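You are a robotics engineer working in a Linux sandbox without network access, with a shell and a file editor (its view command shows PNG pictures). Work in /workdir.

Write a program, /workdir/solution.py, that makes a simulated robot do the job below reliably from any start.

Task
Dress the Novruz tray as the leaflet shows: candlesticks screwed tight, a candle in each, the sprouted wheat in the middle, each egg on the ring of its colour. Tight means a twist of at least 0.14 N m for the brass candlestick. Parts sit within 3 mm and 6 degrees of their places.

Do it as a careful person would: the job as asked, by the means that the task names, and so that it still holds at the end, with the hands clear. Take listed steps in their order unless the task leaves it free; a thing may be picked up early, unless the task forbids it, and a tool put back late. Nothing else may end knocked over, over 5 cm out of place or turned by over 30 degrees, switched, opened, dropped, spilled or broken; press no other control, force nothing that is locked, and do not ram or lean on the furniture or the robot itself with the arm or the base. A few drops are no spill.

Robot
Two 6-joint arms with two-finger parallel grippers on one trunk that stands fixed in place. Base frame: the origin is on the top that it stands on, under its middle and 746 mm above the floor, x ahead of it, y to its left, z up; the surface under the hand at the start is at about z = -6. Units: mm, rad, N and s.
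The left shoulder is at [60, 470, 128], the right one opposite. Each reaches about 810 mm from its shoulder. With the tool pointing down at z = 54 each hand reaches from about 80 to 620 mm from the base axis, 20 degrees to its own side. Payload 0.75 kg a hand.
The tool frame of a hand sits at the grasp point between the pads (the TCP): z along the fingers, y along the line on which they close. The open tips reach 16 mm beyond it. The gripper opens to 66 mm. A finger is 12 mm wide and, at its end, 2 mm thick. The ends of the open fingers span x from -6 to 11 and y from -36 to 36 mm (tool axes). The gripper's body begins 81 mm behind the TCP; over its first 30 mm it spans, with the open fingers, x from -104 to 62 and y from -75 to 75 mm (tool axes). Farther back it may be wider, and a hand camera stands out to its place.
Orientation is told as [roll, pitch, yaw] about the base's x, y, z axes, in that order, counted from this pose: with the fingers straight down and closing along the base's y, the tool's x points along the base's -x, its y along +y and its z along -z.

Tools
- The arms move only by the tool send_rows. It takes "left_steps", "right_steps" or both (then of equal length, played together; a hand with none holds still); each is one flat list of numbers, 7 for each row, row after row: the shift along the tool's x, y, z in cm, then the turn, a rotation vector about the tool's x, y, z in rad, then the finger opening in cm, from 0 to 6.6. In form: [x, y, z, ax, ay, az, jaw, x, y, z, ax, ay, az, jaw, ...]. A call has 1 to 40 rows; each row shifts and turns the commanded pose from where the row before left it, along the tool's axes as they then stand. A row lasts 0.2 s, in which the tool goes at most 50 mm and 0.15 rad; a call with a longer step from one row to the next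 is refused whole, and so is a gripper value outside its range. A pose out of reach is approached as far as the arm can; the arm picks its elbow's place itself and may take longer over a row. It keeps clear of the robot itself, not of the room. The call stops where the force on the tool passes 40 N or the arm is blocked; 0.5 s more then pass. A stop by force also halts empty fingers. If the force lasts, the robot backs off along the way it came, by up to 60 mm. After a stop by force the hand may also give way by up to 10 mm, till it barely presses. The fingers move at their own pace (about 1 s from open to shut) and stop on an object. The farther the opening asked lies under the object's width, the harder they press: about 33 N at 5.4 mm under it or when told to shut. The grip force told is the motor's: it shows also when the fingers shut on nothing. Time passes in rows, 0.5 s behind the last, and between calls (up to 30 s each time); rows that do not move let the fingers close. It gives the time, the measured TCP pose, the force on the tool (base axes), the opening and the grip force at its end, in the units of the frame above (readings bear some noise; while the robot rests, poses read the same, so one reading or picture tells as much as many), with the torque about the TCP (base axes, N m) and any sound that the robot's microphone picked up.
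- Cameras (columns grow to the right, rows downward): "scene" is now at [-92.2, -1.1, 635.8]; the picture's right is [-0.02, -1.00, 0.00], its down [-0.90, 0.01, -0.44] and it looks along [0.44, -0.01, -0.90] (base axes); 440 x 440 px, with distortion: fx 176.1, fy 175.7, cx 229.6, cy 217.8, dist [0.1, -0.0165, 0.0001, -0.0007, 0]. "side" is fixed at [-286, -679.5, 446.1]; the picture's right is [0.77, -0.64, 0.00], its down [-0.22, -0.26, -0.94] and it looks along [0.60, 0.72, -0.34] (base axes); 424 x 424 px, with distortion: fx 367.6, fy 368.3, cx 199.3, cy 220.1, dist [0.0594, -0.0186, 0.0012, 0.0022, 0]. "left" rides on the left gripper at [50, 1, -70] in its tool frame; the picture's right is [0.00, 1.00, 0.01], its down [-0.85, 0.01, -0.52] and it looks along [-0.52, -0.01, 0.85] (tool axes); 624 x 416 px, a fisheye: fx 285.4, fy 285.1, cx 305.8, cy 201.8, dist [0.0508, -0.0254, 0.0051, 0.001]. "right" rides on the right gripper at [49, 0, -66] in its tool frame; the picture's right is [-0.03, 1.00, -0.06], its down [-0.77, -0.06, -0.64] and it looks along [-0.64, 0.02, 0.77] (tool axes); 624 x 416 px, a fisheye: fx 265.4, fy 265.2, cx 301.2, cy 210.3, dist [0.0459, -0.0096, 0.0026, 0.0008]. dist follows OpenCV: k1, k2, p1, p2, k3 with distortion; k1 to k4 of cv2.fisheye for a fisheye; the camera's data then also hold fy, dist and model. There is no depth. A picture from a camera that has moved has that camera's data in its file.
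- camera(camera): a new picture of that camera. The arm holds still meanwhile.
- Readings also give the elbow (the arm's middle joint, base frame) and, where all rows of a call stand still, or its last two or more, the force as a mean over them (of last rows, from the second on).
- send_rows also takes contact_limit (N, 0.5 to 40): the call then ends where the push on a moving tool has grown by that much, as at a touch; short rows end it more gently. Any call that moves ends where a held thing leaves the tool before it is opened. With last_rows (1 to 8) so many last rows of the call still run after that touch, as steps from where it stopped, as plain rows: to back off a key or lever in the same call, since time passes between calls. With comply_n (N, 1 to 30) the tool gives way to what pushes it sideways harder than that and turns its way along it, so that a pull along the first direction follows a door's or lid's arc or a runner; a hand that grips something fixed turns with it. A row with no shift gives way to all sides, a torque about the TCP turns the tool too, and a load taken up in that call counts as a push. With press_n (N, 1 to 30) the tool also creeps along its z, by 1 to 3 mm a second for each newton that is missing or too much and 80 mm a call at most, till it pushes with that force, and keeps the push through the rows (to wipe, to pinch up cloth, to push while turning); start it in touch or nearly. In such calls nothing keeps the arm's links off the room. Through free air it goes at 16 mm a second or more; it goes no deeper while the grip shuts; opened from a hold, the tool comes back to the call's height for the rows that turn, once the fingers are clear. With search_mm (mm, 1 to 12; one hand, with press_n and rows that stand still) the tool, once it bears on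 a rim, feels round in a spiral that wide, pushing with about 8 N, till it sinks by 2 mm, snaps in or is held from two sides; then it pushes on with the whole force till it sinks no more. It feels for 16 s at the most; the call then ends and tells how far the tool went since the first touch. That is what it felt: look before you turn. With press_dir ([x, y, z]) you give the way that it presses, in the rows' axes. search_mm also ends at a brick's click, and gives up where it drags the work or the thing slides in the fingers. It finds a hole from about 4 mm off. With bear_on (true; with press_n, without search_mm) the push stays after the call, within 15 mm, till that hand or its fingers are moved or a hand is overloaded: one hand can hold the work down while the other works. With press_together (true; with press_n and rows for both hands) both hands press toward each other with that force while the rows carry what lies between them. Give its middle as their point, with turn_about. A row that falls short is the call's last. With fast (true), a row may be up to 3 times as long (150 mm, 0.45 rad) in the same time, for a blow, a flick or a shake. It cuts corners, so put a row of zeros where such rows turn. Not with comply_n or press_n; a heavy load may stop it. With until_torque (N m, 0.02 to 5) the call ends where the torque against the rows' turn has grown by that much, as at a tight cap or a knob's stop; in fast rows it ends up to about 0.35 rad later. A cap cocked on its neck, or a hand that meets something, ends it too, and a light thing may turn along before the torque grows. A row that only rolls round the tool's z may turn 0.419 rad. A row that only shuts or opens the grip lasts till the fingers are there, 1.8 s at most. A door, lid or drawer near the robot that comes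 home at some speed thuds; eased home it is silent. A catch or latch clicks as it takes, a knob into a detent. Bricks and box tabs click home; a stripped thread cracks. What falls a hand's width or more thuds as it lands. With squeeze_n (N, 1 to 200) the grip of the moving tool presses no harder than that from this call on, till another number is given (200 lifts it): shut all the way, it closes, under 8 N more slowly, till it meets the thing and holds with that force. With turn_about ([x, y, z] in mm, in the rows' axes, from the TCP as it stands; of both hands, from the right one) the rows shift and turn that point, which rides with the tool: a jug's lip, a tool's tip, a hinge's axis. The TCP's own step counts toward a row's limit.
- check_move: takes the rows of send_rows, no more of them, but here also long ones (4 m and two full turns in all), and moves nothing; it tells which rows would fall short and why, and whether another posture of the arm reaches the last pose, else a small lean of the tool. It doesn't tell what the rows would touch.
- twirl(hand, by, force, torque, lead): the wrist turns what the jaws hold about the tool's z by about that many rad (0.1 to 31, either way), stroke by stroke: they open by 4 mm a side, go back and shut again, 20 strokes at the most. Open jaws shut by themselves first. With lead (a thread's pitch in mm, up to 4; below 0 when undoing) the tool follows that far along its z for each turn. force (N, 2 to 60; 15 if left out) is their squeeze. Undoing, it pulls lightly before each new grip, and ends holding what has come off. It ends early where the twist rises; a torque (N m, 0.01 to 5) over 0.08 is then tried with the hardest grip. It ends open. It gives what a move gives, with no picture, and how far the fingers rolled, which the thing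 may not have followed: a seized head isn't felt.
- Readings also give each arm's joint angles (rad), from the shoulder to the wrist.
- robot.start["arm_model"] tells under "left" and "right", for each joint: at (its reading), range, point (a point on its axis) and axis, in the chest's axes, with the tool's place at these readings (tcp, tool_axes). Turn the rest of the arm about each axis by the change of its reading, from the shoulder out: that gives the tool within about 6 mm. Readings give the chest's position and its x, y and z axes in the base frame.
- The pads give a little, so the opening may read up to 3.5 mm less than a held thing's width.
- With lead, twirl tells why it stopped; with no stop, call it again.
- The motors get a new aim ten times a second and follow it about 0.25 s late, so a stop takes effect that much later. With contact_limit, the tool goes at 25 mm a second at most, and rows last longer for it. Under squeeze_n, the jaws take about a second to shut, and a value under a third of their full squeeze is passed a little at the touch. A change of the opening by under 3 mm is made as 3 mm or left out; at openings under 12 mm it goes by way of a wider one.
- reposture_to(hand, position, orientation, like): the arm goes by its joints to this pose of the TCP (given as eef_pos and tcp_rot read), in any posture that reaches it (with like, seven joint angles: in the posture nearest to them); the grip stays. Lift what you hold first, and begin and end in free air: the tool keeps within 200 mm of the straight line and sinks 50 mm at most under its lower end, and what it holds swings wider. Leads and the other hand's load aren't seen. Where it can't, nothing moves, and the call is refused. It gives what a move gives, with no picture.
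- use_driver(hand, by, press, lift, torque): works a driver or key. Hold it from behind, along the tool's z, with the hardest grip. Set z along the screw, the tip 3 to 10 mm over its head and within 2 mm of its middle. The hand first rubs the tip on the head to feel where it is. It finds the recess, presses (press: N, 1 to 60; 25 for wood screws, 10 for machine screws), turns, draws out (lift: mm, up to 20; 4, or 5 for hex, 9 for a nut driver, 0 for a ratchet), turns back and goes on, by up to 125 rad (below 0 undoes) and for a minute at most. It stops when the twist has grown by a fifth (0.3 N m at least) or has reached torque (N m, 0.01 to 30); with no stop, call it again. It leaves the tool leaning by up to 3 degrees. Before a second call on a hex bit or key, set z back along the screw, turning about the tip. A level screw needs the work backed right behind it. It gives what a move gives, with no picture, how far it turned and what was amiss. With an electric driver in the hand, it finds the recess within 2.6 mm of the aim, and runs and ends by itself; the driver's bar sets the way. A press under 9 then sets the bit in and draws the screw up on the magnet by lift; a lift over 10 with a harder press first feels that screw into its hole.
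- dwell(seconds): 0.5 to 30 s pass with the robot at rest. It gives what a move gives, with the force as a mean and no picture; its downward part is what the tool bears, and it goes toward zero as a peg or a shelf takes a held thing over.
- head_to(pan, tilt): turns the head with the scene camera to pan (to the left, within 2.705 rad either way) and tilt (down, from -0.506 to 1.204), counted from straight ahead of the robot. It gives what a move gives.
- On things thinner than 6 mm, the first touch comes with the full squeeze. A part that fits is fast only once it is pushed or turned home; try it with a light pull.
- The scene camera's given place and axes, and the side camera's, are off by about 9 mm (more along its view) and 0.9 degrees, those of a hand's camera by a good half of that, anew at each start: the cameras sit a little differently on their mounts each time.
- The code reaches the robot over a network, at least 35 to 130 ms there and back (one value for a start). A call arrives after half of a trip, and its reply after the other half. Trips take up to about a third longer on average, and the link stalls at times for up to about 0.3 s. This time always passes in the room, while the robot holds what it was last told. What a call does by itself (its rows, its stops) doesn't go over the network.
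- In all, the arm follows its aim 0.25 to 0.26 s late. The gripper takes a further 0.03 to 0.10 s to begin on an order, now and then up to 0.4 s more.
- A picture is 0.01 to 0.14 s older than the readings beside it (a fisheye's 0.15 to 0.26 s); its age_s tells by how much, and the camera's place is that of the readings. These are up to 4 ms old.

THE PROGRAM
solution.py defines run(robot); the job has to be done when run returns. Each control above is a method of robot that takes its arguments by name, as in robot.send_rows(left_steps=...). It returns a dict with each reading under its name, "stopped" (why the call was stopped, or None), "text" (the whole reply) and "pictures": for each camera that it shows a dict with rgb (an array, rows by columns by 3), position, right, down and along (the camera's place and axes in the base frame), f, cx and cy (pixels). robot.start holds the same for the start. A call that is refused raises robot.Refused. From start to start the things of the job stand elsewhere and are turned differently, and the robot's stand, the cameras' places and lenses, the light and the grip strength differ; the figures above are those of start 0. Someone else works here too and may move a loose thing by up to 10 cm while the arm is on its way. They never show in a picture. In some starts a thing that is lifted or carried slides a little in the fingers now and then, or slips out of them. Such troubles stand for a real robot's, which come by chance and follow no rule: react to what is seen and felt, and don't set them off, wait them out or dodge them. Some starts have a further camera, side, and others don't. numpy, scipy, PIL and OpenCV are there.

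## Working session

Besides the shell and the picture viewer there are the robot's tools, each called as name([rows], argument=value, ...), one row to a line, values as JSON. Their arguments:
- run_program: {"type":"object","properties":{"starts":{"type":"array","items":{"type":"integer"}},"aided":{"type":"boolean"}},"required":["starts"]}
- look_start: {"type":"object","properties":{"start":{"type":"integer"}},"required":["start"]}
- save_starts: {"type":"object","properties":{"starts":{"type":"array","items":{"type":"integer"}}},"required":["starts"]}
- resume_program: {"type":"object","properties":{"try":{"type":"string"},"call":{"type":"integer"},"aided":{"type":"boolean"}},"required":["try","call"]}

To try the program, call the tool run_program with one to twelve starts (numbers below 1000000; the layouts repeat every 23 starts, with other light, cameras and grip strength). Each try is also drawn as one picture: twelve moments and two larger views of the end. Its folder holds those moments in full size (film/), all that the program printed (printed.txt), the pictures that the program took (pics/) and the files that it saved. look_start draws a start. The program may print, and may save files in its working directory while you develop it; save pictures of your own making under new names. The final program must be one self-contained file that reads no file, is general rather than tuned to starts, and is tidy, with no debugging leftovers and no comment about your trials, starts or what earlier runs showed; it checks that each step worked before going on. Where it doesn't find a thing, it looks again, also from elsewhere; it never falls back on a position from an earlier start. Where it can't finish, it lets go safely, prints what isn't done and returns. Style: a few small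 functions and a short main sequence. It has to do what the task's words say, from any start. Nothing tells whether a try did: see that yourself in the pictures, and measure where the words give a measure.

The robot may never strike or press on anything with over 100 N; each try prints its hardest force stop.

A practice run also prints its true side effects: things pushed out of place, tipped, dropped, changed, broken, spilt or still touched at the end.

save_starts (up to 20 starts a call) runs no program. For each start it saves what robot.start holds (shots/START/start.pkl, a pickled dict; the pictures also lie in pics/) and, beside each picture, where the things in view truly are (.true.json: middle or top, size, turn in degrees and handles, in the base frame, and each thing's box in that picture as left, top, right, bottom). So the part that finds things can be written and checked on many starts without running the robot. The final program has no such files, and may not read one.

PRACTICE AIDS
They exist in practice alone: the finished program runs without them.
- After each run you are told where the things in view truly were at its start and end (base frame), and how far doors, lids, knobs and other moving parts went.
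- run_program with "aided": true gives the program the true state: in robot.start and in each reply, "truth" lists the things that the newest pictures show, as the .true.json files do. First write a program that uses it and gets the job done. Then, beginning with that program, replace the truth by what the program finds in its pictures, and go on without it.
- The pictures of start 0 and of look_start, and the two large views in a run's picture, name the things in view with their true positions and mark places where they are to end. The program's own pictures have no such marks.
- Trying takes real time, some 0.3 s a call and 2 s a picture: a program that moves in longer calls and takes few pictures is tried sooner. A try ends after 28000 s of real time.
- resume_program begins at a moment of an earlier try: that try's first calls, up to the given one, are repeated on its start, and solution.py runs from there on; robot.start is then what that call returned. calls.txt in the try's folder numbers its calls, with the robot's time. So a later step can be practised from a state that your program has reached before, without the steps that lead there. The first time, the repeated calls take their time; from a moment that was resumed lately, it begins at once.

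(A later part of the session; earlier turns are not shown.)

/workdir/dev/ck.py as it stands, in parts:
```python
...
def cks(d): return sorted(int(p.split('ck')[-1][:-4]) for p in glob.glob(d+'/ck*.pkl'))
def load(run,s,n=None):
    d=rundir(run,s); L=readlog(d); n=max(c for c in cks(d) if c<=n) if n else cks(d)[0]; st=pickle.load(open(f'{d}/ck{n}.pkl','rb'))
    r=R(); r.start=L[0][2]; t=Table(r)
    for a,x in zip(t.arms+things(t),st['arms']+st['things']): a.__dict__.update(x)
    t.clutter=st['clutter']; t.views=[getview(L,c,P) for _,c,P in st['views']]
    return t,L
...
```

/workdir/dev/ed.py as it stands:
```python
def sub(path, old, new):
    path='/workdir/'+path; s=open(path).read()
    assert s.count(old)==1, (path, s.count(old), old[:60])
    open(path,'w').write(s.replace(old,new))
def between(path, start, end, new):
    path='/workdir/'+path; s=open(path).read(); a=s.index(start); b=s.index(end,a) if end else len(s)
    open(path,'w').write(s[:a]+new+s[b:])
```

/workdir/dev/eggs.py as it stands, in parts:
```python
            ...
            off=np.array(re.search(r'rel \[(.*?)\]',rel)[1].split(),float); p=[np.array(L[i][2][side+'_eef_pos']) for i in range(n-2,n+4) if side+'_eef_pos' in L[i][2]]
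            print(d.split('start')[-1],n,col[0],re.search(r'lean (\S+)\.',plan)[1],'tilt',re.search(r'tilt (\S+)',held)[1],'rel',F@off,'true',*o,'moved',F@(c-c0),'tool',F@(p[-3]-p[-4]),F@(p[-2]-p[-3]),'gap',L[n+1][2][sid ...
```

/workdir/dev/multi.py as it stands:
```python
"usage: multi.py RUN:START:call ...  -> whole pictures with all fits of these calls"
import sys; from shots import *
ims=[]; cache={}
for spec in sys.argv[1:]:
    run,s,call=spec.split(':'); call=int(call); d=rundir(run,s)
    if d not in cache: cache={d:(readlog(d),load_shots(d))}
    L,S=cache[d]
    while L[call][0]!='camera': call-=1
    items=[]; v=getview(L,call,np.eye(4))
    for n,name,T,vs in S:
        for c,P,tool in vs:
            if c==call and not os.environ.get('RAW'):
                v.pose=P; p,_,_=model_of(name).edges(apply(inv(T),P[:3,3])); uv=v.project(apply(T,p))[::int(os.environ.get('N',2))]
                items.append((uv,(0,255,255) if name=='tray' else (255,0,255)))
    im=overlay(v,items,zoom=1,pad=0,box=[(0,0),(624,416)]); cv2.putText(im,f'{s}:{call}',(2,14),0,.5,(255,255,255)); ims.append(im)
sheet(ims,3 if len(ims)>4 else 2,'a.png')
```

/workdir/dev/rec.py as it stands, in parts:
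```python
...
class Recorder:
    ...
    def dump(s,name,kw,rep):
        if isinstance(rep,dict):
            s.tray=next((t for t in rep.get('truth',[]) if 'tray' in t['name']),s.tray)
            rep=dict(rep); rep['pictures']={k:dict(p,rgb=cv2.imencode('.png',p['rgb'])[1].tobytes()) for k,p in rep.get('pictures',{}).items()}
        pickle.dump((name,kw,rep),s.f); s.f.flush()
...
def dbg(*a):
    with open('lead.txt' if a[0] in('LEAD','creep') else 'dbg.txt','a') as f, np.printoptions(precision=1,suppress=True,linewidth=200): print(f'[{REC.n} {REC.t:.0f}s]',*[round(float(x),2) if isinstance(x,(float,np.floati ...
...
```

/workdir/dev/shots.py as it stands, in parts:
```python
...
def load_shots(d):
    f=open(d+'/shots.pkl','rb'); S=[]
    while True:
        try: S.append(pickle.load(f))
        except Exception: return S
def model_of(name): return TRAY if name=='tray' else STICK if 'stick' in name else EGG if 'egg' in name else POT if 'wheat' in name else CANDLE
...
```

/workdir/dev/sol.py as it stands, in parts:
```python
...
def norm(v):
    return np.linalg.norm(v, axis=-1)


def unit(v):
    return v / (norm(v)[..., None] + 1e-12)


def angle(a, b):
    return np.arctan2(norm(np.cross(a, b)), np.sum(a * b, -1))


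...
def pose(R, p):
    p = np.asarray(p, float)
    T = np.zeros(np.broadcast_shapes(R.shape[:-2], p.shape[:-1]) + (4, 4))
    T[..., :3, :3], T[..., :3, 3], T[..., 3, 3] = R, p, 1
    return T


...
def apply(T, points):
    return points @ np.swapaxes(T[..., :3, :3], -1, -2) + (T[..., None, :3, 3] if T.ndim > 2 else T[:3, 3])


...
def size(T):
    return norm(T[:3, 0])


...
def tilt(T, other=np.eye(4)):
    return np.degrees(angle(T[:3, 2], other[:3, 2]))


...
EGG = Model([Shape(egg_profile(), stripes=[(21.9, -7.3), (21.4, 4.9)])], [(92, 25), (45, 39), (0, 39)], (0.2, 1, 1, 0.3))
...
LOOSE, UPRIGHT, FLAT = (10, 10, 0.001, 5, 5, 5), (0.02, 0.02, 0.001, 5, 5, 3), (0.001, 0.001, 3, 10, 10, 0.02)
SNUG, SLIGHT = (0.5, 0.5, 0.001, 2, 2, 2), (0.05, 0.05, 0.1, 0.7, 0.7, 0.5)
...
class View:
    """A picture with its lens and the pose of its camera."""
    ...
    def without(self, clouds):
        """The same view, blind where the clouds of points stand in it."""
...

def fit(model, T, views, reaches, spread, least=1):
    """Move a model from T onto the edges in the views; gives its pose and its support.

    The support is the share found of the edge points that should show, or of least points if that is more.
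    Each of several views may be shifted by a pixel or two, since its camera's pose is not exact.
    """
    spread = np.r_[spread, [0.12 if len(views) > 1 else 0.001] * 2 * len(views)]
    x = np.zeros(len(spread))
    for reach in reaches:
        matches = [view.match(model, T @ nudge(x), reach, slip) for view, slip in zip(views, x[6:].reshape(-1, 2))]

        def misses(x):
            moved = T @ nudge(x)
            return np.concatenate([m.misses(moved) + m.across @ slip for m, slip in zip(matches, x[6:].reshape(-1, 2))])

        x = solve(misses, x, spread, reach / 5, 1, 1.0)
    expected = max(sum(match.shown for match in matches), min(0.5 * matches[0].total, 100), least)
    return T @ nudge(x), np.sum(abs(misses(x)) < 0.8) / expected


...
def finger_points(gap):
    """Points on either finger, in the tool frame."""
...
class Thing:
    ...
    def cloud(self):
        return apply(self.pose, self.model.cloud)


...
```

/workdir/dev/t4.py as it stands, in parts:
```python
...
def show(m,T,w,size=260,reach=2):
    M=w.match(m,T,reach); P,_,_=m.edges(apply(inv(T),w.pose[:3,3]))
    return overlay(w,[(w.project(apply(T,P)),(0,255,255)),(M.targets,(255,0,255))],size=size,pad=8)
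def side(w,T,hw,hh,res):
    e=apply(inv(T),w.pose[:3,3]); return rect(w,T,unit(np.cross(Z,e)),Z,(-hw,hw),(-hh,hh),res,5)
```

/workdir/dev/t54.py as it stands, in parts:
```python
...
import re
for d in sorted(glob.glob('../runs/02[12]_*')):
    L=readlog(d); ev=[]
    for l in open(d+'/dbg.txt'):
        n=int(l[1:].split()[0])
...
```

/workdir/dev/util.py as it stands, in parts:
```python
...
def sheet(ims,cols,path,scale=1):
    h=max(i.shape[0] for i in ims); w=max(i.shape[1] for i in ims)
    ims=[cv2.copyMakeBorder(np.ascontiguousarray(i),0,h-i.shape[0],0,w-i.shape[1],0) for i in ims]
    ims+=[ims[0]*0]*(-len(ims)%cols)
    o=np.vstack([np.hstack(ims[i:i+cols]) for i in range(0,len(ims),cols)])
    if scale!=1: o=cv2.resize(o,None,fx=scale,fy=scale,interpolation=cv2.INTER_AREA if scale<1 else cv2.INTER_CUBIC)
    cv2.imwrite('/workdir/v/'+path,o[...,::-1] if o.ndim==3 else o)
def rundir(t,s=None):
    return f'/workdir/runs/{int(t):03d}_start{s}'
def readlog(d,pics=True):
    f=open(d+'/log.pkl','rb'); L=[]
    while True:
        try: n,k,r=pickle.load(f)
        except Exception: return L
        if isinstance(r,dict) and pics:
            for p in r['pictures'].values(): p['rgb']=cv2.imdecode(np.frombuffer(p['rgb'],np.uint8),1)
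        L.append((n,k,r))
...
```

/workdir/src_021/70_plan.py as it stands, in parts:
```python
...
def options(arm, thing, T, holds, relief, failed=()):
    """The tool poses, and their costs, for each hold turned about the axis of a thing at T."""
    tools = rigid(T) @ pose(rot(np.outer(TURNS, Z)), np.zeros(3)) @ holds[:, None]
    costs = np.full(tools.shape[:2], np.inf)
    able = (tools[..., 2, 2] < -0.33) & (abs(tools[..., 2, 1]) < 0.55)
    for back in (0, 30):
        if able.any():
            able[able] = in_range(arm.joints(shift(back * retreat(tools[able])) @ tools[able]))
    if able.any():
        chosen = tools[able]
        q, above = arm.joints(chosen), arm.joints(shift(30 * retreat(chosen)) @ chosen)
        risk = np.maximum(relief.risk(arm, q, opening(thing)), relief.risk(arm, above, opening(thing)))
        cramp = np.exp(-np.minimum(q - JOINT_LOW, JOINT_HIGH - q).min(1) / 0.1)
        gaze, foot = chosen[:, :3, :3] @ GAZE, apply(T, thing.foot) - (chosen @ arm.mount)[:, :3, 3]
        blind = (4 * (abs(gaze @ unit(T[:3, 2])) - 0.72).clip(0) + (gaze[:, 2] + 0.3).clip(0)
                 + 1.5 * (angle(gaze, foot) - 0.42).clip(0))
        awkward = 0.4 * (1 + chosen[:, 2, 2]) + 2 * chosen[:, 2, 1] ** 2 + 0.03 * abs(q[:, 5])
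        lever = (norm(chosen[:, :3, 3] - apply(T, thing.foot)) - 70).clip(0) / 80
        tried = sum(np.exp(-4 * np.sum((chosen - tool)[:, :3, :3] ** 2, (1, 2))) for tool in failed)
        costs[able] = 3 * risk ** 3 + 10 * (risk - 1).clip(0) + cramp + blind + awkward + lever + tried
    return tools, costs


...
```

```bash
cd /workdir/dev; cat ck.py; cat shots.py; cat util.py | head -60
```

```text
from shots import *
import sol
sol.dbg=lambda *a:None; sol.shot=sol.truly=sol.offby=lambda *a:''
class R: pass
def things(t): return [t.tray,t.leaflet,t.stand,t.board,*t.things]
def cks(d): return sorted(int(p.split('ck')[-1][:-4]) for p in glob.glob(d+'/ck*.pkl'))
def load(run,s,n=None):
    d=rundir(run,s); L=readlog(d); n=max(c for c in cks(d) if c<=n) if n else cks(d)[0]; st=pickle.load(open(f'{d}/ck{n}.pkl','rb'))
    r=R(); r.start=L[0][2]; t=Table(r)
    for a,x in zip(t.arms+things(t),st['arms']+st['things']): a.__dict__.update(x)
    t.clutter=st['clutter']; t.views=[getview(L,c,P) for _,c,P in st['views']]
    return t,L
def fingers(t,L):
    V=[]
    for v in t.views:
        a=t.arms[L[v.call][1]['camera']=='right']; tool=v.pose@inv(a.camera()); V.append(v.without(apply(tool,f) for f in finger_points(66)))
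    t.views=V
def mosaic(views,xs,ys,z):
    P=grid(xs,ys,[z]).reshape(len(xs),len(ys),3); tot,w=0,1e-3
    for v in views:
        uv=v.project(P); sh=(sample(v.clear,uv)>3)*unit(v.pose[:3,3]-P)[...,2].clip(0)**4
        tot=tot+sh[...,None]*sample(v.rgb,uv); w=w+sh
    return np.uint8(tot/w[...,None]),P
def top_map(t):
    im,P=mosaic(t.views,np.arange(760,0,-2.5),np.arange(760,-760,-2.5),t.tray.pose[2,3]+15); r=t.relief(); h=r.top[r.cells(P)]-t.tray.pose[2,3]
    for lv,c in((3,(0,255,0)),(50,(255,0,255))): cv2.drawContours(im,cv2.findContours(np.uint8(h>lv),cv2.RETR_LIST,cv2.CHAIN_APPROX_NONE)[0],-1,c,1)
    return im
"usage: shots.py RUN START a b [name]  -> v/a.png with the fits of these calls"
import sys; from t4 import *
def load_shots(d):
    f=open(d+'/shots.pkl','rb'); S=[]
    while True:
        try: S.append(pickle.load(f))
        except Exception: return S
def model_of(name): return TRAY if name=='tray' else STICK if 'stick' in name else EGG if 'egg' in name else POT if 'wheat' in name else CANDLE
def getview(L,c,P):
    v=View(list(L[c][2]['pictures'].values())[0]); v.pose=P; v.call=c; return v
if __name__=='__main__':
    d=rundir(*sys.argv[1:3]); L=readlog(d); a,b=int(sys.argv[3]),int(sys.argv[4]); ims=[]
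    for n,name,T,vs in load_shots(d):
        if a<=n<=b and (len(sys.argv)<6 or sys.argv[5] in name):
            for c,P,tool in vs:
                v=getview(L,c,P); m=model_of(name)
                im=show(m,T,v,300); cv2.putText(im,f'{c} {name}',(2,12),0,.45,(255,255,255)); ims.append(im)
                if os.environ.get('RAW'): ims.append(overlay(v,[],size=300,pad=8,box=v.project(apply(T,list(m.edges(apply(inv(T),P[:3,3])))[0]))))
    sheet(ims,4,'a.png')
import json,glob,os,pickle,cv2,numpy as np
def loadpic(path):
    p=json.load(open(path[:-4]+'.json')); p['rgb']=cv2.imread(path)[...,::-1].copy(); p['path']=path
    for k in ['position','right','down','along','dist']: p[k]=np.array(p[k],float)
    return p
def start(s): return pickle.load(open(f'/workdir/shots/{s}/start.pkl','rb'))
def truth(s): return json.load(open(f'/workdir/shots/{s}/pics/000_scene.true.json'))['things']
def sheet(ims,cols,path,scale=1):
    h=max(i.shape[0] for i in ims); w=max(i.shape[1] for i in ims)
    ims=[cv2.copyMakeBorder(np.ascontiguousarray(i),0,h-i.shape[0],0,w-i.shape[1],0) for i in ims]
    ims+=[ims[0]*0]*(-len(ims)%cols)
    o=np.vstack([np.hstack(ims[i:i+cols]) for i in range(0,len(ims),cols)])
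    if scale!=1: o=cv2.resize(o,None,fx=scale,fy=scale,interpolation=cv2.INTER_AREA if scale<1 else cv2.INTER_CUBIC)
    cv2.imwrite('/workdir/v/'+path,o[...,::-1] if o.ndim==3 else o)
def rundir(t,s=None):
    return f'/workdir/runs/{int(t):03d}_start{s}'
def readlog(d,pics=True):
    f=open(d+'/log.pkl','rb'); L=[]
    while True:
        try: n,k,r=pickle.load(f)
        except Exception: return L
        if isinstance(r,dict) and pics:
            for p in r['pictures'].values(): p['rgb']=cv2.imdecode(np.frombuffer(p['rgb'],np.uint8),1)
        L.append((n,k,r))
def overlay(view,items,zoom=3,pad=25,box=None,size=None):
    "items: list of (uv array, colour)"
    allp=np.vstack([u for u,c in items]) if box is None else np.array(box)
    H,W=view.rgb.shape[:2]
    x0,y0=np.clip(allp.min(0)-pad,0,[W-20,H-20]).astype(int); x1,y1=np.clip(allp.max(0)+pad,[x0+10,y0+10],[W,H]).astype(int)
    if size: zoom=size/max(x1-x0,y1-y0)
    im=cv2.resize(view.lens['rgb'][y0:y1,x0:x1],None,fx=zoom,fy=zoom,interpolation=cv2.INTER_CUBIC)
    for uv,c in items:
        for u in uv: cv2.circle(im,tuple(np.round((((u-[x0,y0]+.5)*zoom)-.5)*16).astype(int).tolist()),12,c,-1,cv2.LINE_AA,4)
    return im
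def views_of(t,s,View):
    out=pickle.load(open(rundir(t,s)+'/out.pkl','rb')); V=[]
    L=None
    for v in out['views']:
        if v['pic']['rgb'] is None:
            L=L or readlog(rundir(t,s)); v['pic']=L[v['call']][2]['pictures'][v['side']]
        w=View(v['pic']); w.pose=v['pose']; w.d=v; w.tag=v['tag']; V.append(w)
    return out,V
```

```bash
cd /workdir/dev; cat > t60.py <<'E'
"collect egg inspections on the tray with true tilts"
from ck import *
import re
D=[]
for d in sorted(glob.glob('../runs/02[012]_*')):
    L=readlog(d,False); res={int(l[1:].split()[0]):l for l in open(d+'/dbg.txt') if 'RESULT' in l and 'egg' in l}
    C=cks(d)
    for n,name,T,vs in load_shots(d):
        if 'egg' in name and len(vs)==2 and n in res and name in res[n]:
            tr=[t['tilt'] for t in L[n][2]['truth'] if t['name']==name.replace(' ',' dyed ')]
            if not tr or tr[0]>14: continue
            st=pickle.load(open(f'{d}/ck{max(c for c in C if c<=n)}.pkl','rb'))
            others=[(x['name'],x['pose']) for x in st['things'][4:] if x['name']!=name and x['pose'] is not None]
            D.append(dict(d=d[-11:],n=n,name=name,T=T,true=tr[0],others=others,vs=[(list(L[c][2]['pictures'].values())[0],P,tool) for c,P,tool in vs]))
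pickle.dump(D,open('/tmp/eggs.pkl','wb')); print(len(D),np.bincount([x['true'] for x in D]))
E
python3 t60.py
cat > t61.py <<'E'
from ck import *
D=pickle.load(open('/tmp/eggs.pkl','rb'))
def views(x):
    V=[]
    for p,P,tool in x['vs']:
        v=View(dict(p,rgb=cv2.imdecode(np.frombuffer(p['rgb'],np.uint8),1))); v.pose=P; e=P[:3,3]
        v=v.without([apply(tool,f) for f in finger_points(56)]+[apply(T,model_of(n).cloud[::5]) for n,T in x['others'] if norm(T[:3,3]-e)<norm(x['T'][:3,3]-e)]); V.append(v)
    return V
def report(E,names):
    E=np.array(E); tr=np.array([x['true'] for x in D])
    for k,nm in enumerate(names):
        e=E[:,k]-tr; print(nm,'rms %.2f'%np.sqrt(np.mean(e**2)),' | '.join('%d-%d: %.1f %.1f %.1f'%(a,b,*np.percentile(e[(tr>=a)&(tr<=b)],[0,50,100])) for a,b in((0,1),(2,3),(4,6),(7,14))))
if __name__=='__main__':
    E=[];Zs=[]
    for x in D:
        V=views(x); T=x['T']; T1,s=fit(EGG,T,V,(4,3,2,2),LOOSE); E.append([tilt(T),tilt(T1)]); Zs.append([angle(v.pose[:3,3]-T[:3,3],Z) for v in V]+[angle(*[v.pose[:3,3]-T[:3,3] for v in V]),s])
    report(E,['asis','loose']); print(np.percentile(Zs,[0,10,50,90,100],axis=0).round(2))
E
time python3 t61.py
```

```text
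Traceback (most recent call last):
  File "/workdir/dev/t60.py", line 8, in <module>
    for n,name,T,vs in load_shots(d):
                       ~~~~~~~~~~^^^
  File "/workdir/dev/shots.py", line 4, in load_shots
    f=open(d+'/shots.pkl','rb'); S=[]
FileNotFoundError: [Errno 2] No such file or directory: '../runs/020_start14/shots.pkl'
Traceback (most recent call last):
  File "/workdir/dev/t61.py", line 2, in <module>
    D=pickle.load(open('/tmp/eggs.pkl','rb'))
                  ~~~~^^^^^^^^^^^^^^^^^^^^^^
FileNotFoundError: [Errno 2] No such file or directory: '/tmp/eggs.pkl'

real	0m0.415s
user	0m0.579s
sys	0m0.032s
```

```bash
cd /workdir/dev; sed -i 's/02\[012\]/02[12]/' t60.py; python3 t60.py; time python3 t61.py; df -h /workdir | tail -1
```

```text
128 [50 39 11 13  6  4  1  1  0  2  0  1]
asis rms 1.14 0-1: -0.8 0.8 3.6 | 2-3: -1.8 -0.1 2.8 | 4-6: -2.3 -0.9 0.3 | 7-14: -4.4 0.2 2.5
loose rms 1.47 0-1: -0.7 1.2 4.5 | 2-3: -1.4 0.3 2.8 | 4-6: -1.3 -0.0 0.6 | 7-14: -1.0 0.1 2.8
[[0.7  0.71 0.51 0.61]
 [0.74 0.74 0.53 0.72]
 [0.75 0.75 1.   0.81]
 [0.77 0.77 1.38 0.88]
 [0.78 0.8  1.53 0.93]]
/dev/vda        252G  9.5G   72G  12% /
real	0m6.722s
user	0m6.634s
sys	0m0.757s
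```

```bash
cd /workdir/dev; cat > t62.py <<'E'
from t61 import *
ims=[];R=[]
for x in D:
    if x['true']>0: continue
    V=views(x); T=x['T']; o=[]
    for v in V:
        T1,s=fit(EGG,T,[v],(4,3,2,2),LOOSE); w=unit((v.pose[:3,3]-T[:3,3])*[1,1,0]); a=unit(T1[:3,2]); o+=[np.degrees(a@w),np.degrees(a@np.cross(Z,w))]
    T2,s=fit(EGG,T,V,(4,3,2,2),LOOSE); R.append(o)
    if tilt(T2)>2.7:
        print(x['d'],x['n'],x['name'],np.round(o,1),round(tilt(T2),1),round(angle(*[v.pose[:3,3]-T[:3,3] for v in V]),2))
        if len(ims)<12: ims+=[show(EGG,T2,v,300) for v in V]
sheet(ims,4,'a.png'); R=np.reshape(R,(-1,2)); print(R.mean(0),R.std(0))
E
python3 t62.py
```

```text
021_start12 830 blue egg [-0.5 -0.7  0.1 -1.7] 3.6 0.53
021_start16 692 yellow egg [ 1.7  2.9 -0.3  0.1] 3.5 1.35
022_start46 680 red egg [ 1.2 -3.6  1.  -2.3] 3.7 1.01
022_start55 697 red egg [ 0.7  2.7 -0.5  0.3] 2.9 0.54
022_start68 819 yellow egg [-0.6 -0.  -2.2  0.8] 4.5 1.37
022_start68 829 red egg [ 1.7 -3.6  0.6 -4.7] 3.7 0.54
[-0.32 -0.23] [0.73 1.2 ]
```

View /workdir/v/a.png

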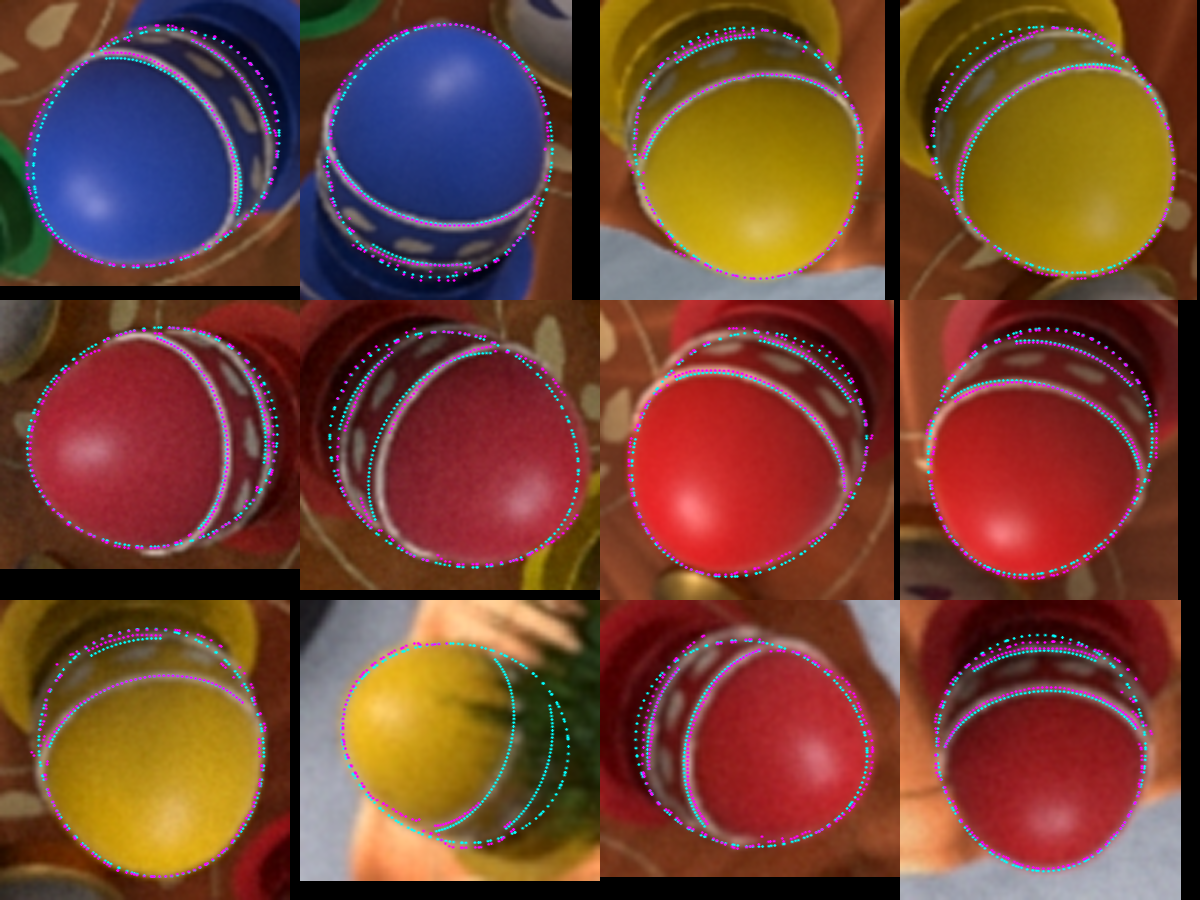

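```bash
cd /workdir/dev; cat > t63.py <<'E'
from t61 import *
import inspect as I
src=I.getsource(sol.fit).replace('def fit(','def fit2(SL,').replace('0.12 if','SL if'); exec(src)
def tl(a): return np.degrees(angle(a,Z))
E=[]
for x in D:
    V=views(x); T=x['T']; S=[fit(EGG,T,[v],(5,4,3,2,2),LOOSE,150) for v in V]
    S2=[fit(EGG,fit(EGG,T,[v],(5,4),SNUG)[0],[v],(4,3,2,2),LOOSE,150) for v in V]
    E.append([tilt(T),tl(sum(s[0][:3,2] for s in S)),tl(sum(s[0][:3,2]*s[1]**3 for s in S)),tl(sum(s[0][:3,2] for s in S2))]+[tilt(fit2(sl,EGG,T,V,(5,4,3,2,2),LOOSE)[0]) for sl in(.3,1,3)])
report(E,['asis','mean','wmean','mean2','sl.3','sl1','sl3'])
for x,e in zip(D,E):
    if abs(e[5]-x['true'])>1.6 or x['true']>=4: print(x['d'],x['n'],x['name'],x['true'],np.round(e,1))
E
python3 t63.py
```

```text
asis rms 1.14 0-1: -0.8 0.8 3.6 | 2-3: -1.8 -0.1 2.8 | 4-6: -2.3 -0.9 0.3 | 7-14: -4.4 0.2 2.5
mean rms 0.96 0-1: -0.7 0.7 4.4 | 2-3: -1.0 0.3 1.2 | 4-6: -1.4 -0.1 0.4 | 7-14: -1.0 -0.1 2.5
wmean rms 0.95 0-1: -0.7 0.7 4.4 | 2-3: -1.0 0.3 1.2 | 4-6: -1.3 -0.1 0.4 | 7-14: -1.0 -0.1 2.5
mean2 rms 0.92 0-1: -0.8 0.7 4.1 | 2-3: -1.0 0.3 1.2 | 4-6: -1.5 -0.1 0.4 | 7-14: -1.0 -0.1 2.4
sl.3 rms 1.14 0-1: -0.6 0.9 4.0 | 2-3: -1.2 0.3 2.7 | 4-6: -1.1 -0.2 0.6 | 7-14: -0.8 0.3 2.6
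sl1 rms 0.92 0-1: -0.6 0.6 3.9 | 2-3: -1.5 0.3 1.8 | 4-6: -1.2 -0.2 0.5 | 7-14: -1.1 0.2 2.4
sl3 rms 0.99 0-1: -0.6 0.7 3.8 | 2-3: -1.5 0.2 1.9 | 4-6: -1.1 -0.1 0.7 | 7-14: -1.6 0.2 2.3
021_start12 826 red egg 0 [1.7 2.  2.  2.  1.8 1.9 2. ]
021_start12 840 green egg 0 [1.2 1.2 1.9 0.7 2.3 2.2 2.2]
021_start14 892 red egg 1 [3.5 3.4 3.3 3.3 3.3 3.3 4. ]
021_start17 616 red egg 4 [2.4 2.6 2.7 2.5 3.8 3.8 3.9]
021_start17 711 red egg 4 [4.2 4.4 4.4 4.4 4.4 4.5 4.5]
021_start18 624 blue egg 4 [4.3 4.3 4.3 4.3 4.3 4.3 4.7]
021_start21 420 green egg 4 [3.1 4.  4.1 4.  4.6 4.2 4.3]
021_start21 461 red egg 2 [2.2 2.9 2.9 2.8 3.6 3.8 3.9]
021_start21 618 green egg 5 [4.1 3.8 3.8 3.8 4.  3.8 3.9]
022_start46 418 green egg 4 [2.6 3.9 3.9 3.9 3.5 3.6 3.5]
022_start46 665 green egg 5 [4.1 4.5 4.5 4.5 4.5 4.4 4.3]
022_start50 697 blue egg 5 [5.1 4.9 4.9 4.9 5.  4.9 4.9]
022_start54 350 yellow egg 5 [2.7 4.5 4.5 4.4 4.3 4.3 4.4]
022_start54 564 yellow egg 6 [4.2 5.  5.1 5.  4.9 5.1 5.1]
022_start54 575 red egg 1 [2.  2.7 2.6 2.8 2.9 2.9 3.2]
022_start55 697 red egg 0 [2.1 1.7 1.8 1.6 2.  1.7 1.8]
022_start65 549 red egg 1 [0.9 2.2 2.2 1.9 2.9 2.7 2.8]
022_start65 713 green egg 4 [3.7 4.3 4.3 4.3 4.2 4.4 4.5]
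022_start66 540 green egg 9 [8.6 8.9 8.9 8.9 9.  8.9 8.7]
022_start66 674 blue egg 11 [11.7 10.9 10.9 10.9 11.6 11.5 11.6]
022_start68 469 yellow egg 9 [4.6 8.  8.  8.  8.2 7.9 7.4]
022_start68 646 red egg 0 [1.4 1.8 1.8 1.8 1.9 1.6 1.8]
022_start68 785 yellow egg 7 [9.5 9.5 9.5 9.4 9.6 9.4 9.3]
022_start68 829 red egg 0 [2.  4.4 4.4 4.1 4.  3.9 3.8]
```

```bash
cd /workdir/dev; cat > t64.py <<'E'
"in-hand egg tilt"
from ck import *
import re
D=[]
for d in sorted(glob.glob('../runs/02[12]_*')):
    L=readlog(d,False); res={}
    for l in open(d+'/dbg.txt'):
        if '] plan' in l: lean=float(re.search(r'lean (\S+)',l)[1]); goal='to 0 ' in l
        if '  rel' in l and goal: res[int(l[1:].split()[0])]=lean
    for n,name,T,vs in load_shots(d):
        if 'egg' in name and len(vs)==1 and n in res:
            tr=[t['tilt'] for t in L[n][2]['truth'] if t['name']==name.replace(' ',' dyed ')]
            if not tr or tr[0]>14: continue
            D.append(dict(d=d[-11:],n=n,name=name,T=T,true=tr[0],lean=res[n],vs=[(list(L[c][2]['pictures'].values())[0],P,tool) for c,P,tool in vs]))
pickle.dump(D,open('/tmp/eggh.pkl','wb')); print(len(D),np.bincount([x['true'] for x in D]))
E
python3 t64.py
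cat > t65.py <<'E'
from t61 import *
D[:]=pickle.load(open('/tmp/eggh.pkl','rb'))
E=[];ims=[]
for x in D:
    p,P,tool=x['vs'][0]; v=View(dict(p,rgb=cv2.imdecode(np.frombuffer(p['rgb'],np.uint8),1))); v.pose=P; T=x['T']
    w=v.without([apply(tool,f) for f in finger_points(44*size(T))])
    T1=fit(EGG,T,[v],(5,4,3,2,2),LOOSE)[0]
    E.append([tilt(T),tilt(T1),tilt(fit(EGG,T,[w],(5,4,3,2,2),LOOSE)[0])])
    if x['true']>=3 or abs(E[-1][1]-x['true'])>2.5:
        print(x['d'],x['n'],x['name'],x['lean'],x['true'],np.round(E[-1],1))
        if abs(E[-1][1]-x['true'])>2 and len(ims)<12: ims.append(show(EGG,T1,v,300))
report(E,['asis','loose','masked']); sheet(ims,4,'a.png')
E
python3 t65.py
```

```text
213 [ 63 108  21  12   6   1   2]
021_start12 566 blue egg -9.0 0 [4.1 4.  4.1]
021_start12 568 blue egg -9.0 4 [0.2 0.4 0.4]
021_start12 576 blue egg -9.0 4 [0.4 1.  0.7]
021_start17 595 red egg -9.0 3 [0.6 0.7 1.2]
021_start17 597 red egg -9.0 3 [0.4 0.4 0.6]
021_start17 606 red egg -9.0 3 [0.9 0.7 0.3]
022_start50 449 blue egg 0.0 3 [0.1 0.6 0.1]
022_start50 511 green egg -63.0 3 [2.8 3.2 2.8]
022_start50 581 yellow egg -9.0 3 [0.3 0.3 2.5]
022_start50 585 yellow egg -9.0 3 [0.3 0.3 0.4]
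022_start50 591 yellow egg -9.0 3 [0.4 0.3 0.2]
022_start52 421 blue egg -54.0 4 [3.8 4.1 4. ]
022_start52 456 red egg -63.0 5 [5.  4.7 4.8]
022_start65 460 green egg -9.0 6 [0.3 0.6 0.3]
022_start65 464 green egg -9.0 6 [5.5 5.4 5. ]
022_start68 379 green egg -54.0 4 [3.7 4.  4. ]
022_start68 491 yellow egg -9.0 3 [1.  1.1 2.6]
022_start68 545 blue egg -63.0 3 [2.9 3.  3.1]
022_start68 625 red egg -63.0 4 [0.7 1.1 0.3]
022_start68 628 red egg -63.0 4 [3.5 4.3 4.5]
022_start68 765 yellow egg -9.0 3 [0.6 1.1 1.6]
022_start68 773 yellow egg -9.0 3 [0.9 1.1 1.2]Traceback (most recent call last):
  File "/workdir/dev/t65.py", line 12, in <module>
    report(E,['asis','loose','masked']); sheet(ims,4,'a.png')
    ~~~~~~^^^^^^^^^^^^^^^^^^^^^^^^^^^^^
  File "/workdir/dev/t61.py", line 12, in report
    e=E[:,k]-tr; print(nm,'rms %.2f'%np.sqrt(np.mean(e**2)),' | '.join('%d-%d: %.1f %.1f %.1f'%(a,b,*np.percentile(e[(tr>=a)&(tr<=b)],[0,50,100])) for a,b in((0,1),(2,3),(4,6),(7,14))))
                                                            ~~~~~~~~~~^^^^^^^^^^^^^^^^^^^^^^^^^^^^^^^^^^^^^^^^^^^^^^^^^^^^^^^^^^^^^^^^^^^^^^^^^^^^^^^^^^^^^^^^^^^^^^^^^^^^^^^^^^^^^^^^^^
  File "/workdir/dev/t61.py", line 12, in <genexpr>
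    e=E[:,k]-tr; print(nm,'rms %.2f'%np.sqrt(np.mean(e**2)),' | '.join('%d-%d: %.1f %.1f %.1f'%(a,b,*np.percentile(e[(tr>=a)&(tr<=b)],[0,50,100])) for a,b in((0,1),(2,3),(4,6),(7,14))))
                                                                                                     ~~~~~~~~~~~~~^^^^^^^^^^^^^^^^^^^^^^^^^^^^^^^
    return _quantile_unchecked(
        a, q, axis, out, overwrite_input, method, keepdims, weights)
    return _ureduce(a,
                    func=_quantile_ureduce_func,
    ...<5 lines>...
                    overwrite_input=overwrite_input,
                    method=method)
    r = func(a, **kwargs)
    result = _quantile(arr,
                       quantiles=q,
    ...<2 lines>...
                       out=out,
                       weights=wgt)
    slices_having_nans = np.isnan(arr[-1, ...])
                                  ~~~^^^^^^^^^
IndexError: index -1 is out of bounds for axis 0 with size 0
```

View /workdir/v/a.png

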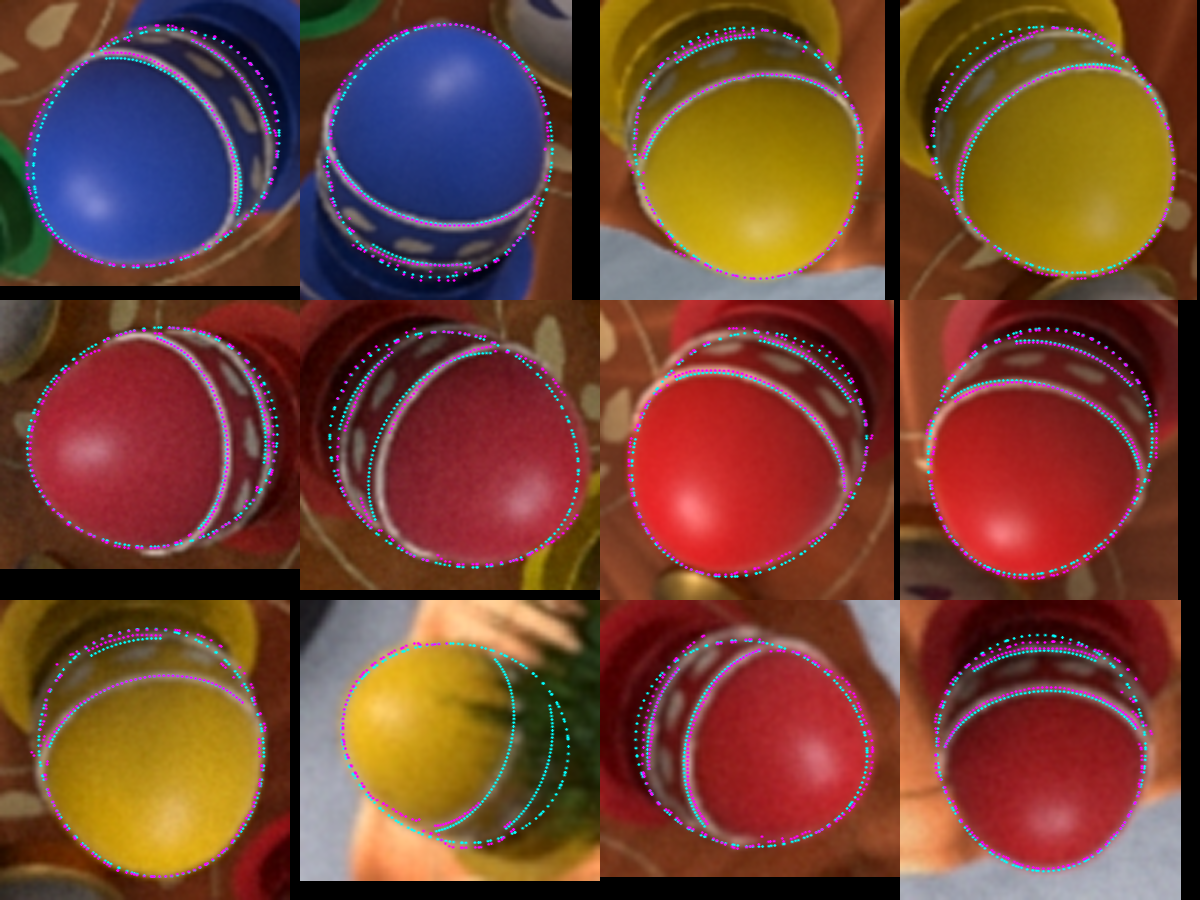

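```bash
cd /workdir/dev; sed -i 's/(4,6),(7,14)/(4,14)/' t61.py; sed -i 's/^        print(x/        0 and print(x/' t65.py; python3 t65.py
```

```text
asis rms 1.02 0-1: -0.9 0.0 4.1 | 2-3: -2.9 -0.7 0.7 | 4-14: -5.7 -0.5 -0.0
loose rms 0.98 0-1: -0.9 0.1 4.0 | 2-3: -2.7 -0.4 0.8 | 4-14: -5.4 -0.6 0.3
masked rms 0.99 0-1: -0.9 0.2 4.1 | 2-3: -2.9 -0.4 0.7 | 4-14: -5.7 -1.0 0.5
```

View /workdir/v/a.png

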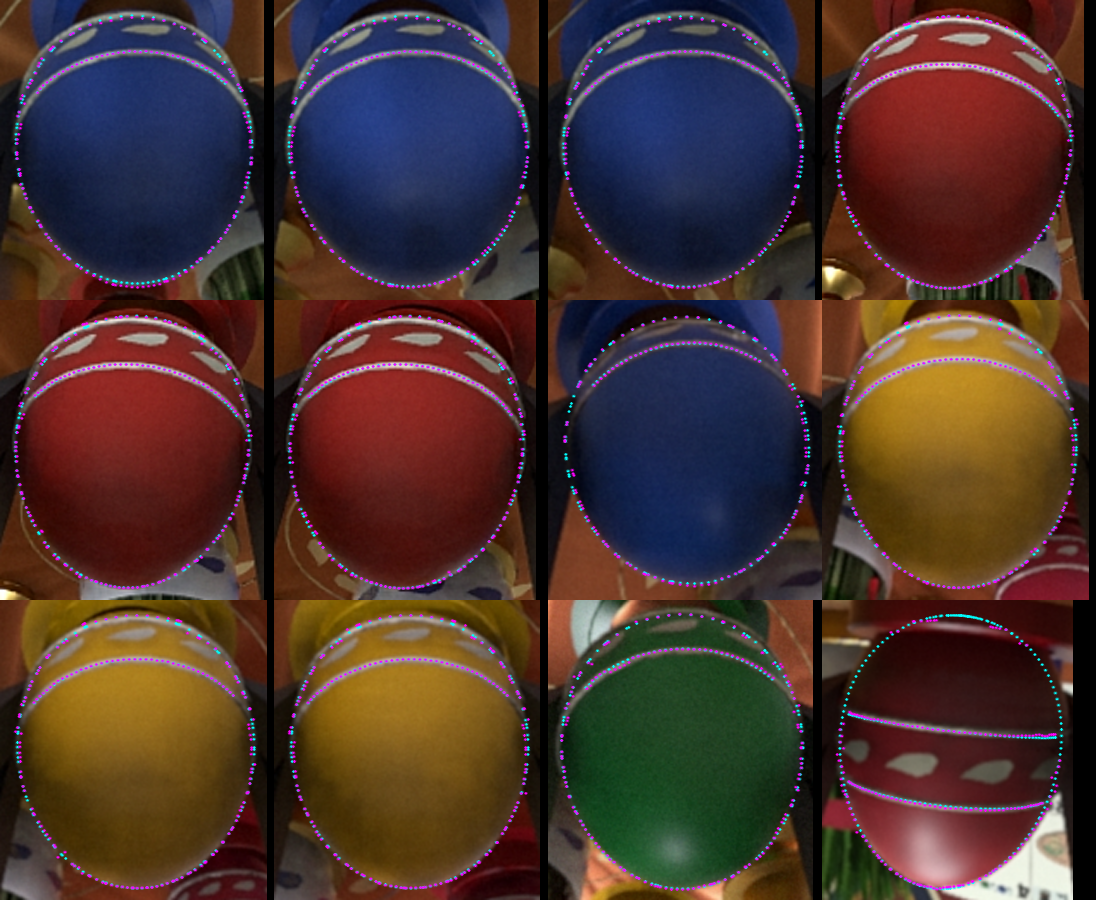

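```bash
cd /workdir; cp -r src src_022; python3 - <<'E'
import sys; sys.path.insert(0,'dev')
from ed import *
sub('src/70_plan.py',"""        blind = (4 * (abs(gaze @ unit(T[:3, 2])) - 0.72).clip(0) + (gaze[:, 2] + 0.3).clip(0)
                 + 1.5 * (angle(gaze, foot) - 0.42).clip(0))""","""        end_on = abs(gaze @ unit(T[:3, 2])) - (0.55 if thing.model is EGG else 0.72)
        blind = 4 * end_on.clip(0) + (gaze[:, 2] + 0.3).clip(0) + 1.5 * (angle(gaze, foot) - 0.42).clip(0)""")
E
grep -n "CK\|plan\|RESULT" runs/022_start66/dbg.txt | sed -n 20,75p | cut -c1-170
```

```text
324:[345 680s] plan candlestick right lean -63.0 pick 1.56 total 2.46 to 0 0.0
356:[373 726s] CK
363:[379 738s] RESULT candlestick [ 0.1 -0.1 -0.7] 0.38 <true 0.0 -0.1 -0.3 tilt 0>
400:[421 860s] CK
407:[429 869s] RESULT candlestick [-0.4  0.1 -2.9] 0.23 <true -0.1 -0.4 -4.3 tilt 0>
408:[429 869s] CK
412:[435 878s] plan sprouted wheat right lean -18.0 pick 0.08 total 0.13 to 0 0.0
438:[459 917s] CK
445:[466 927s] RESULT sprouted wheat [0.2 0.1 1.3] 0.42 <true 0.0 0.0 -0.3 tilt 0>
446:[466 927s] CK
451:[472 938s] plan green egg left lean -63.0 pick 0.5 total 3.59 to [271.5 188.9  33.8] 0.0
473:[495 975s] CK
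479:[502 985s] plan green egg right lean -36.0 pick 0.44 total 0.74 to 0 0.0
511:[531 1033s] CK
518:[540 1047s] RESULT green egg [0.1 1.6 0.3] 8.61 <true 0.3 -2.1 -0.9 tilt 9>
519:[540 1047s] plan green egg right lean -9.0 pick 0.24 total 0.38 to 0 0.0
547:[565 1084s] CK
554:[573 1095s] RESULT green egg [0.2 0.2 0. ] 0.4 <true 0.3 -0.1 -0.9 tilt 0>
555:[573 1095s] CK
560:[578 1108s] plan blue egg left lean 108.0 pick 0.01 total 5.66 to [140.  160.   15.9] 100.0
582:[600 1142s] CK
588:[606 1150s] plan blue egg left lean -63.0 pick 0.11 total 3.21 to [271.5 188.9  33.8] 0.0
610:[630 1192s] CK
616:[637 1202s] plan blue egg right lean -36.0 pick 0.54 total 1.07 to 0 0.0
648:[666 1252s] CK
655:[674 1264s] RESULT blue egg [ 1.5 -0.1  0.3] 11.71 <true -1.7 0.0 -0.9 tilt 11>
656:[674 1264s] plan blue egg right lean -18.0 pick 0.31 total 0.49 to 0 0.0
683:[699 1299s] CK
690:[707 1310s] RESULT blue egg [-0.2 -0.2  0.3] 1.99 <true 0.3 0.0 -0.9 tilt 1>
691:[707 1310s] CK
696:[712 1323s] plan yellow egg left lean -54.0 pick 0.5 total 1.1 to 0 0.0
722:[734 1357s] CK
729:[740 1370s] RESULT yellow egg [-0.1  0.2 -0.1] 0.4 <true -0.3 -0.0 -0.9 tilt 0>
730:[740 1370s] CK
734:[745 1377s] plan red egg left lean -54.0 pick 5.2 total 5.8 to 0 0.0
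760:[770 1424s] CK
767:[777 1436s] RESULT red egg [-0.3 -0.3  0.6] 0.43 <true -0.3 0.1 0.1 tilt 1>
768:[777 1436s] CK
773:[783 1450s] plan candle right lean -18.0 pick 0.07 total 0.11 to 0 0.0
803:[811 1494s] CK
810:[818 1504s] RESULT candle [ 0.4  0.1 -0.1] 0.35 <true 0.1 0.4 0.1 tilt 0>
811:[818 1504s] CK
815:[823 1512s] plan candle right lean -18.0 pick 0.05 total 0.08 to 0 0.0
843:[848 1554s] CK
850:[855 1564s] RESULT candle [ 0.6 -0.  -0.7] 0.25 <true -0.1 -0.4 0.1 tilt 0>
851:[855 1564s] CK
856:[860 1572s] RESULT sprouted wheat [-0.2  0.1  1. ] 0.32 <true 0.0 0.0 -0.3 tilt 0>
857:[860 1572s] CK
862:[864 1582s] RESULT green egg [0.1 0.5 0.2] 0.35 <true 0.3 -0.1 -0.9 tilt 0>
863:[864 1582s] CK
868:[869 1589s] RESULT blue egg [-0.5  1.   0.5] 0.84 <true 0.3 0.0 -0.9 tilt 0>
869:[869 1589s] CK
874:[874 1599s] RESULT yellow egg [ 0.1  0.  -0.1] 0.42 <true -0.3 -0.0 -0.9 tilt 0>
875:[874 1599s] CK
881:[881 1611s] RESULT red egg [-0.1 -0.7  1.4] 0.72 <true -0.3 0.1 0.1 tilt 1>
882:[881 1611s] CK
```

```bash
cd /workdir/dev; cat > t66.py <<'E'
from ck import *
np.set_printoptions(precision=1,suppress=True,linewidth=200)
for s,side,col,n in[(66,'right','green',527),(66,'right','blue',662),(54,None,'yellow',339),(46,None,'green',408)]:
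    L=readlog(rundir(22,s),False); side=L[n][1]['camera']
    for i in range(n-2,n+5):
        r=L[i][2]; t=[t for t in r['truth'] if t['name'].startswith(col+' dyed')][0]; tr=[t for t in r['truth'] if 'tray' in t['name']]
        if side+'_eef_pos' in r: print(s,side[0],i,np.array(r[side+'_eef_pos']),np.array(r[side+'_tcp_rot'])*57.3,np.array(r[side+'_force']),r[side+'_finger_gap'],r[side+'_gripper_force'],t['centre'],t['tilt'],t['yaw'],tr and (tr[0]['centre'][:2],tr[0]['yaw']))
E
python3 t66.py; python3 multi.py 22:66:527 22:66:662 22:54:339 22:46:408
```

```text
66 r 526 [ 302.4 -126.8   37.4] [ -2.9 -38.4 106.9] [ 3.9  0.8 -2. ] 42.8 10.2 [300.0, -123.0, 36.0] 0 15.0 ([344.0, -42.0], -175.0)
66 r 528 [ 302.7 -125.6   37.8] [ -3.6 -39.  107.3] [ 2.6 -3.1  7.5] 42.8 11.0 [301.0, -122.0, 37.0] 1 15.0 ([344.0, -42.0], -175.0)
66 r 529 [ 302.6 -125.7   37.7] [ -3.5 -38.9 107.2] [ 2.3 -0.3  0. ] 42.8 10.4 [301.0, -122.0, 37.0] 1 15.0 ([344.0, -42.0], -175.0)
66 r 530 [ 302.7 -125.5   37.9] [ -3.6 -39.  107.3] [-1.1 -0.8 -1.6] 56.8 0.1 [300.0, -125.0, 34.0] 9 12.0 ([344.0, -42.0], -175.0)
66 r 531 [ 302.7 -125.7   67.6] [ -3.9 -39.1 107.6] [ 1.1 -0.9 -7.2] 56.8 0.0 [300.0, -125.0, 34.0] 9 12.0 ([344.0, -42.0], -175.0)
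66 r 660 [ 405.  -113.4   49.2] [  0.3 -37.4 165.5] [1.8 1.6 2.6] 43.0 10.6 [402.0, -115.0, 41.0] 0 174.0 ([344.0, -42.0], -175.0)
66 r 661 [ 405.5 -113.7   43.4] [  0.4 -37.3 165.3] [-1.6  0.   3.9] 43.0 10.7 [402.0, -115.0, 35.0] 0 174.0 ([344.0, -42.0], -175.0)
66 r 663 [ 405.4 -113.4   42.9] [  0.2 -37.6 165.3] [-4.8 -3.7  4.2] 43.0 10.5 [402.0, -114.0, 35.0] 0 174.0 ([344.0, -42.0], -175.0)
66 r 664 [ 405.4 -113.5   44.9] [  0.2 -37.6 165.5] [4.7 4.1 0.1] 43.0 10.7 [402.0, -115.0, 37.0] 0 174.0 ([344.0, -42.0], -175.0)
66 r 665 [ 405.6 -113.2   44.4] [  0.2 -37.5 165.3] [ 3.8  1.8 -0.1] 57.0 0.1 [400.0, -114.0, 34.0] 11 -180.0 ([344.0, -42.0], -175.0)
66 r 666 [ 405.3 -113.3   74.8] [  0.4 -37.9 165.5] [-0.7  0.4 -5.5] 57.0 0.0 [400.0, -114.0, 34.0] 11 -180.0 ([344.0, -42.0], -175.0)
54 l 337 [164.7 -66.   46.8] [ -1.  -53.3 -52.7] [  0.5 -10.2  -5.9] 41.6 12.0 [165.0, -75.0, 44.0] 1 140.0 ([235.0, -17.0], -84.0)
54 l 338 [165.3 -65.6  39.9] [ -1.3 -53.3 -52.2] [0.7 1.2 2.1] 41.6 11.7 [165.0, -74.0, 37.0] 1 140.0 ([235.0, -17.0], -84.0)
54 l 340 [164.6 -65.8  39.1] [ -0.8 -52.7 -52.6] [0.5 6.9 2.7] 41.6 11.2 [165.0, -74.0, 36.0] 1 140.0 ([235.0, -17.0], -84.0)
54 l 341 [164.5 -65.8  39.1] [ -0.6 -52.5 -52.9] [ 0.4  0.  -3.9] 41.6 12.1 [165.0, -74.0, 36.0] 1 140.0 ([235.0, -17.0], -84.0)
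54 l 342 [164.7 -66.5  39.9] [ -0.8 -52.8 -52.7] [ 0.6 -3.6 -1.5] 56.8 0.0 [165.0, -75.0, 36.0] 5 139.0 ([235.0, -17.0], -84.0)
54 l 343 [164.1 -65.9  69.9] [ -0.9 -52.7 -52.6] [-0.1 -0.8 -6.1] 56.8 0.0 [165.0, -75.0, 36.0] 5 139.0 ([235.0, -17.0], -84.0)
46 r 406 [395.  -77.7  48.3] [ -2.5 -65.1 119.3] [ 0.3 -0.1  3.1] 43.5 11.0 [389.0, -73.0, 41.0] 1 99.0 ([314.0, -16.0], -93.0)
46 r 407 [396.1 -77.8  41.8] [ -3.3 -65.3 119.9] [2.6 2.  3.5] 43.5 11.1 [390.0, -73.0, 35.0] 2 99.0 ([314.0, -16.0], -93.0)
46 r 409 [396.3 -77.8  41.6] [ -1.8 -65.1 118.2] [-2.2 -2.9  5.4] 43.7 10.9 [390.0, -73.0, 35.0] 2 99.0 ([314.0, -16.0], -93.0)
46 r 410 [396.1 -77.8  41.8] [ -1.9 -65.1 118.3] [ 0.9  1.1 -0.8] 43.5 10.3 [390.0, -73.0, 35.0] 2 99.0 ([314.0, -16.0], -93.0)
46 r 411 [395.7 -78.   41.7] [ -1.8 -65.  118.5] [-4.5 -2.3 -0.6] 57.6 0.0 [390.0, -73.0, 35.0] 4 99.0 ([314.0, -16.0], -93.0)
46 r 412 [394.3 -78.7  69.3] [ -1.4 -65.  118.2] [-0.7 -0.2 -6.1] 57.6 0.0 [390.0, -73.0, 35.0] 4 99.0 ([314.0, -16.0], -93.0)
```

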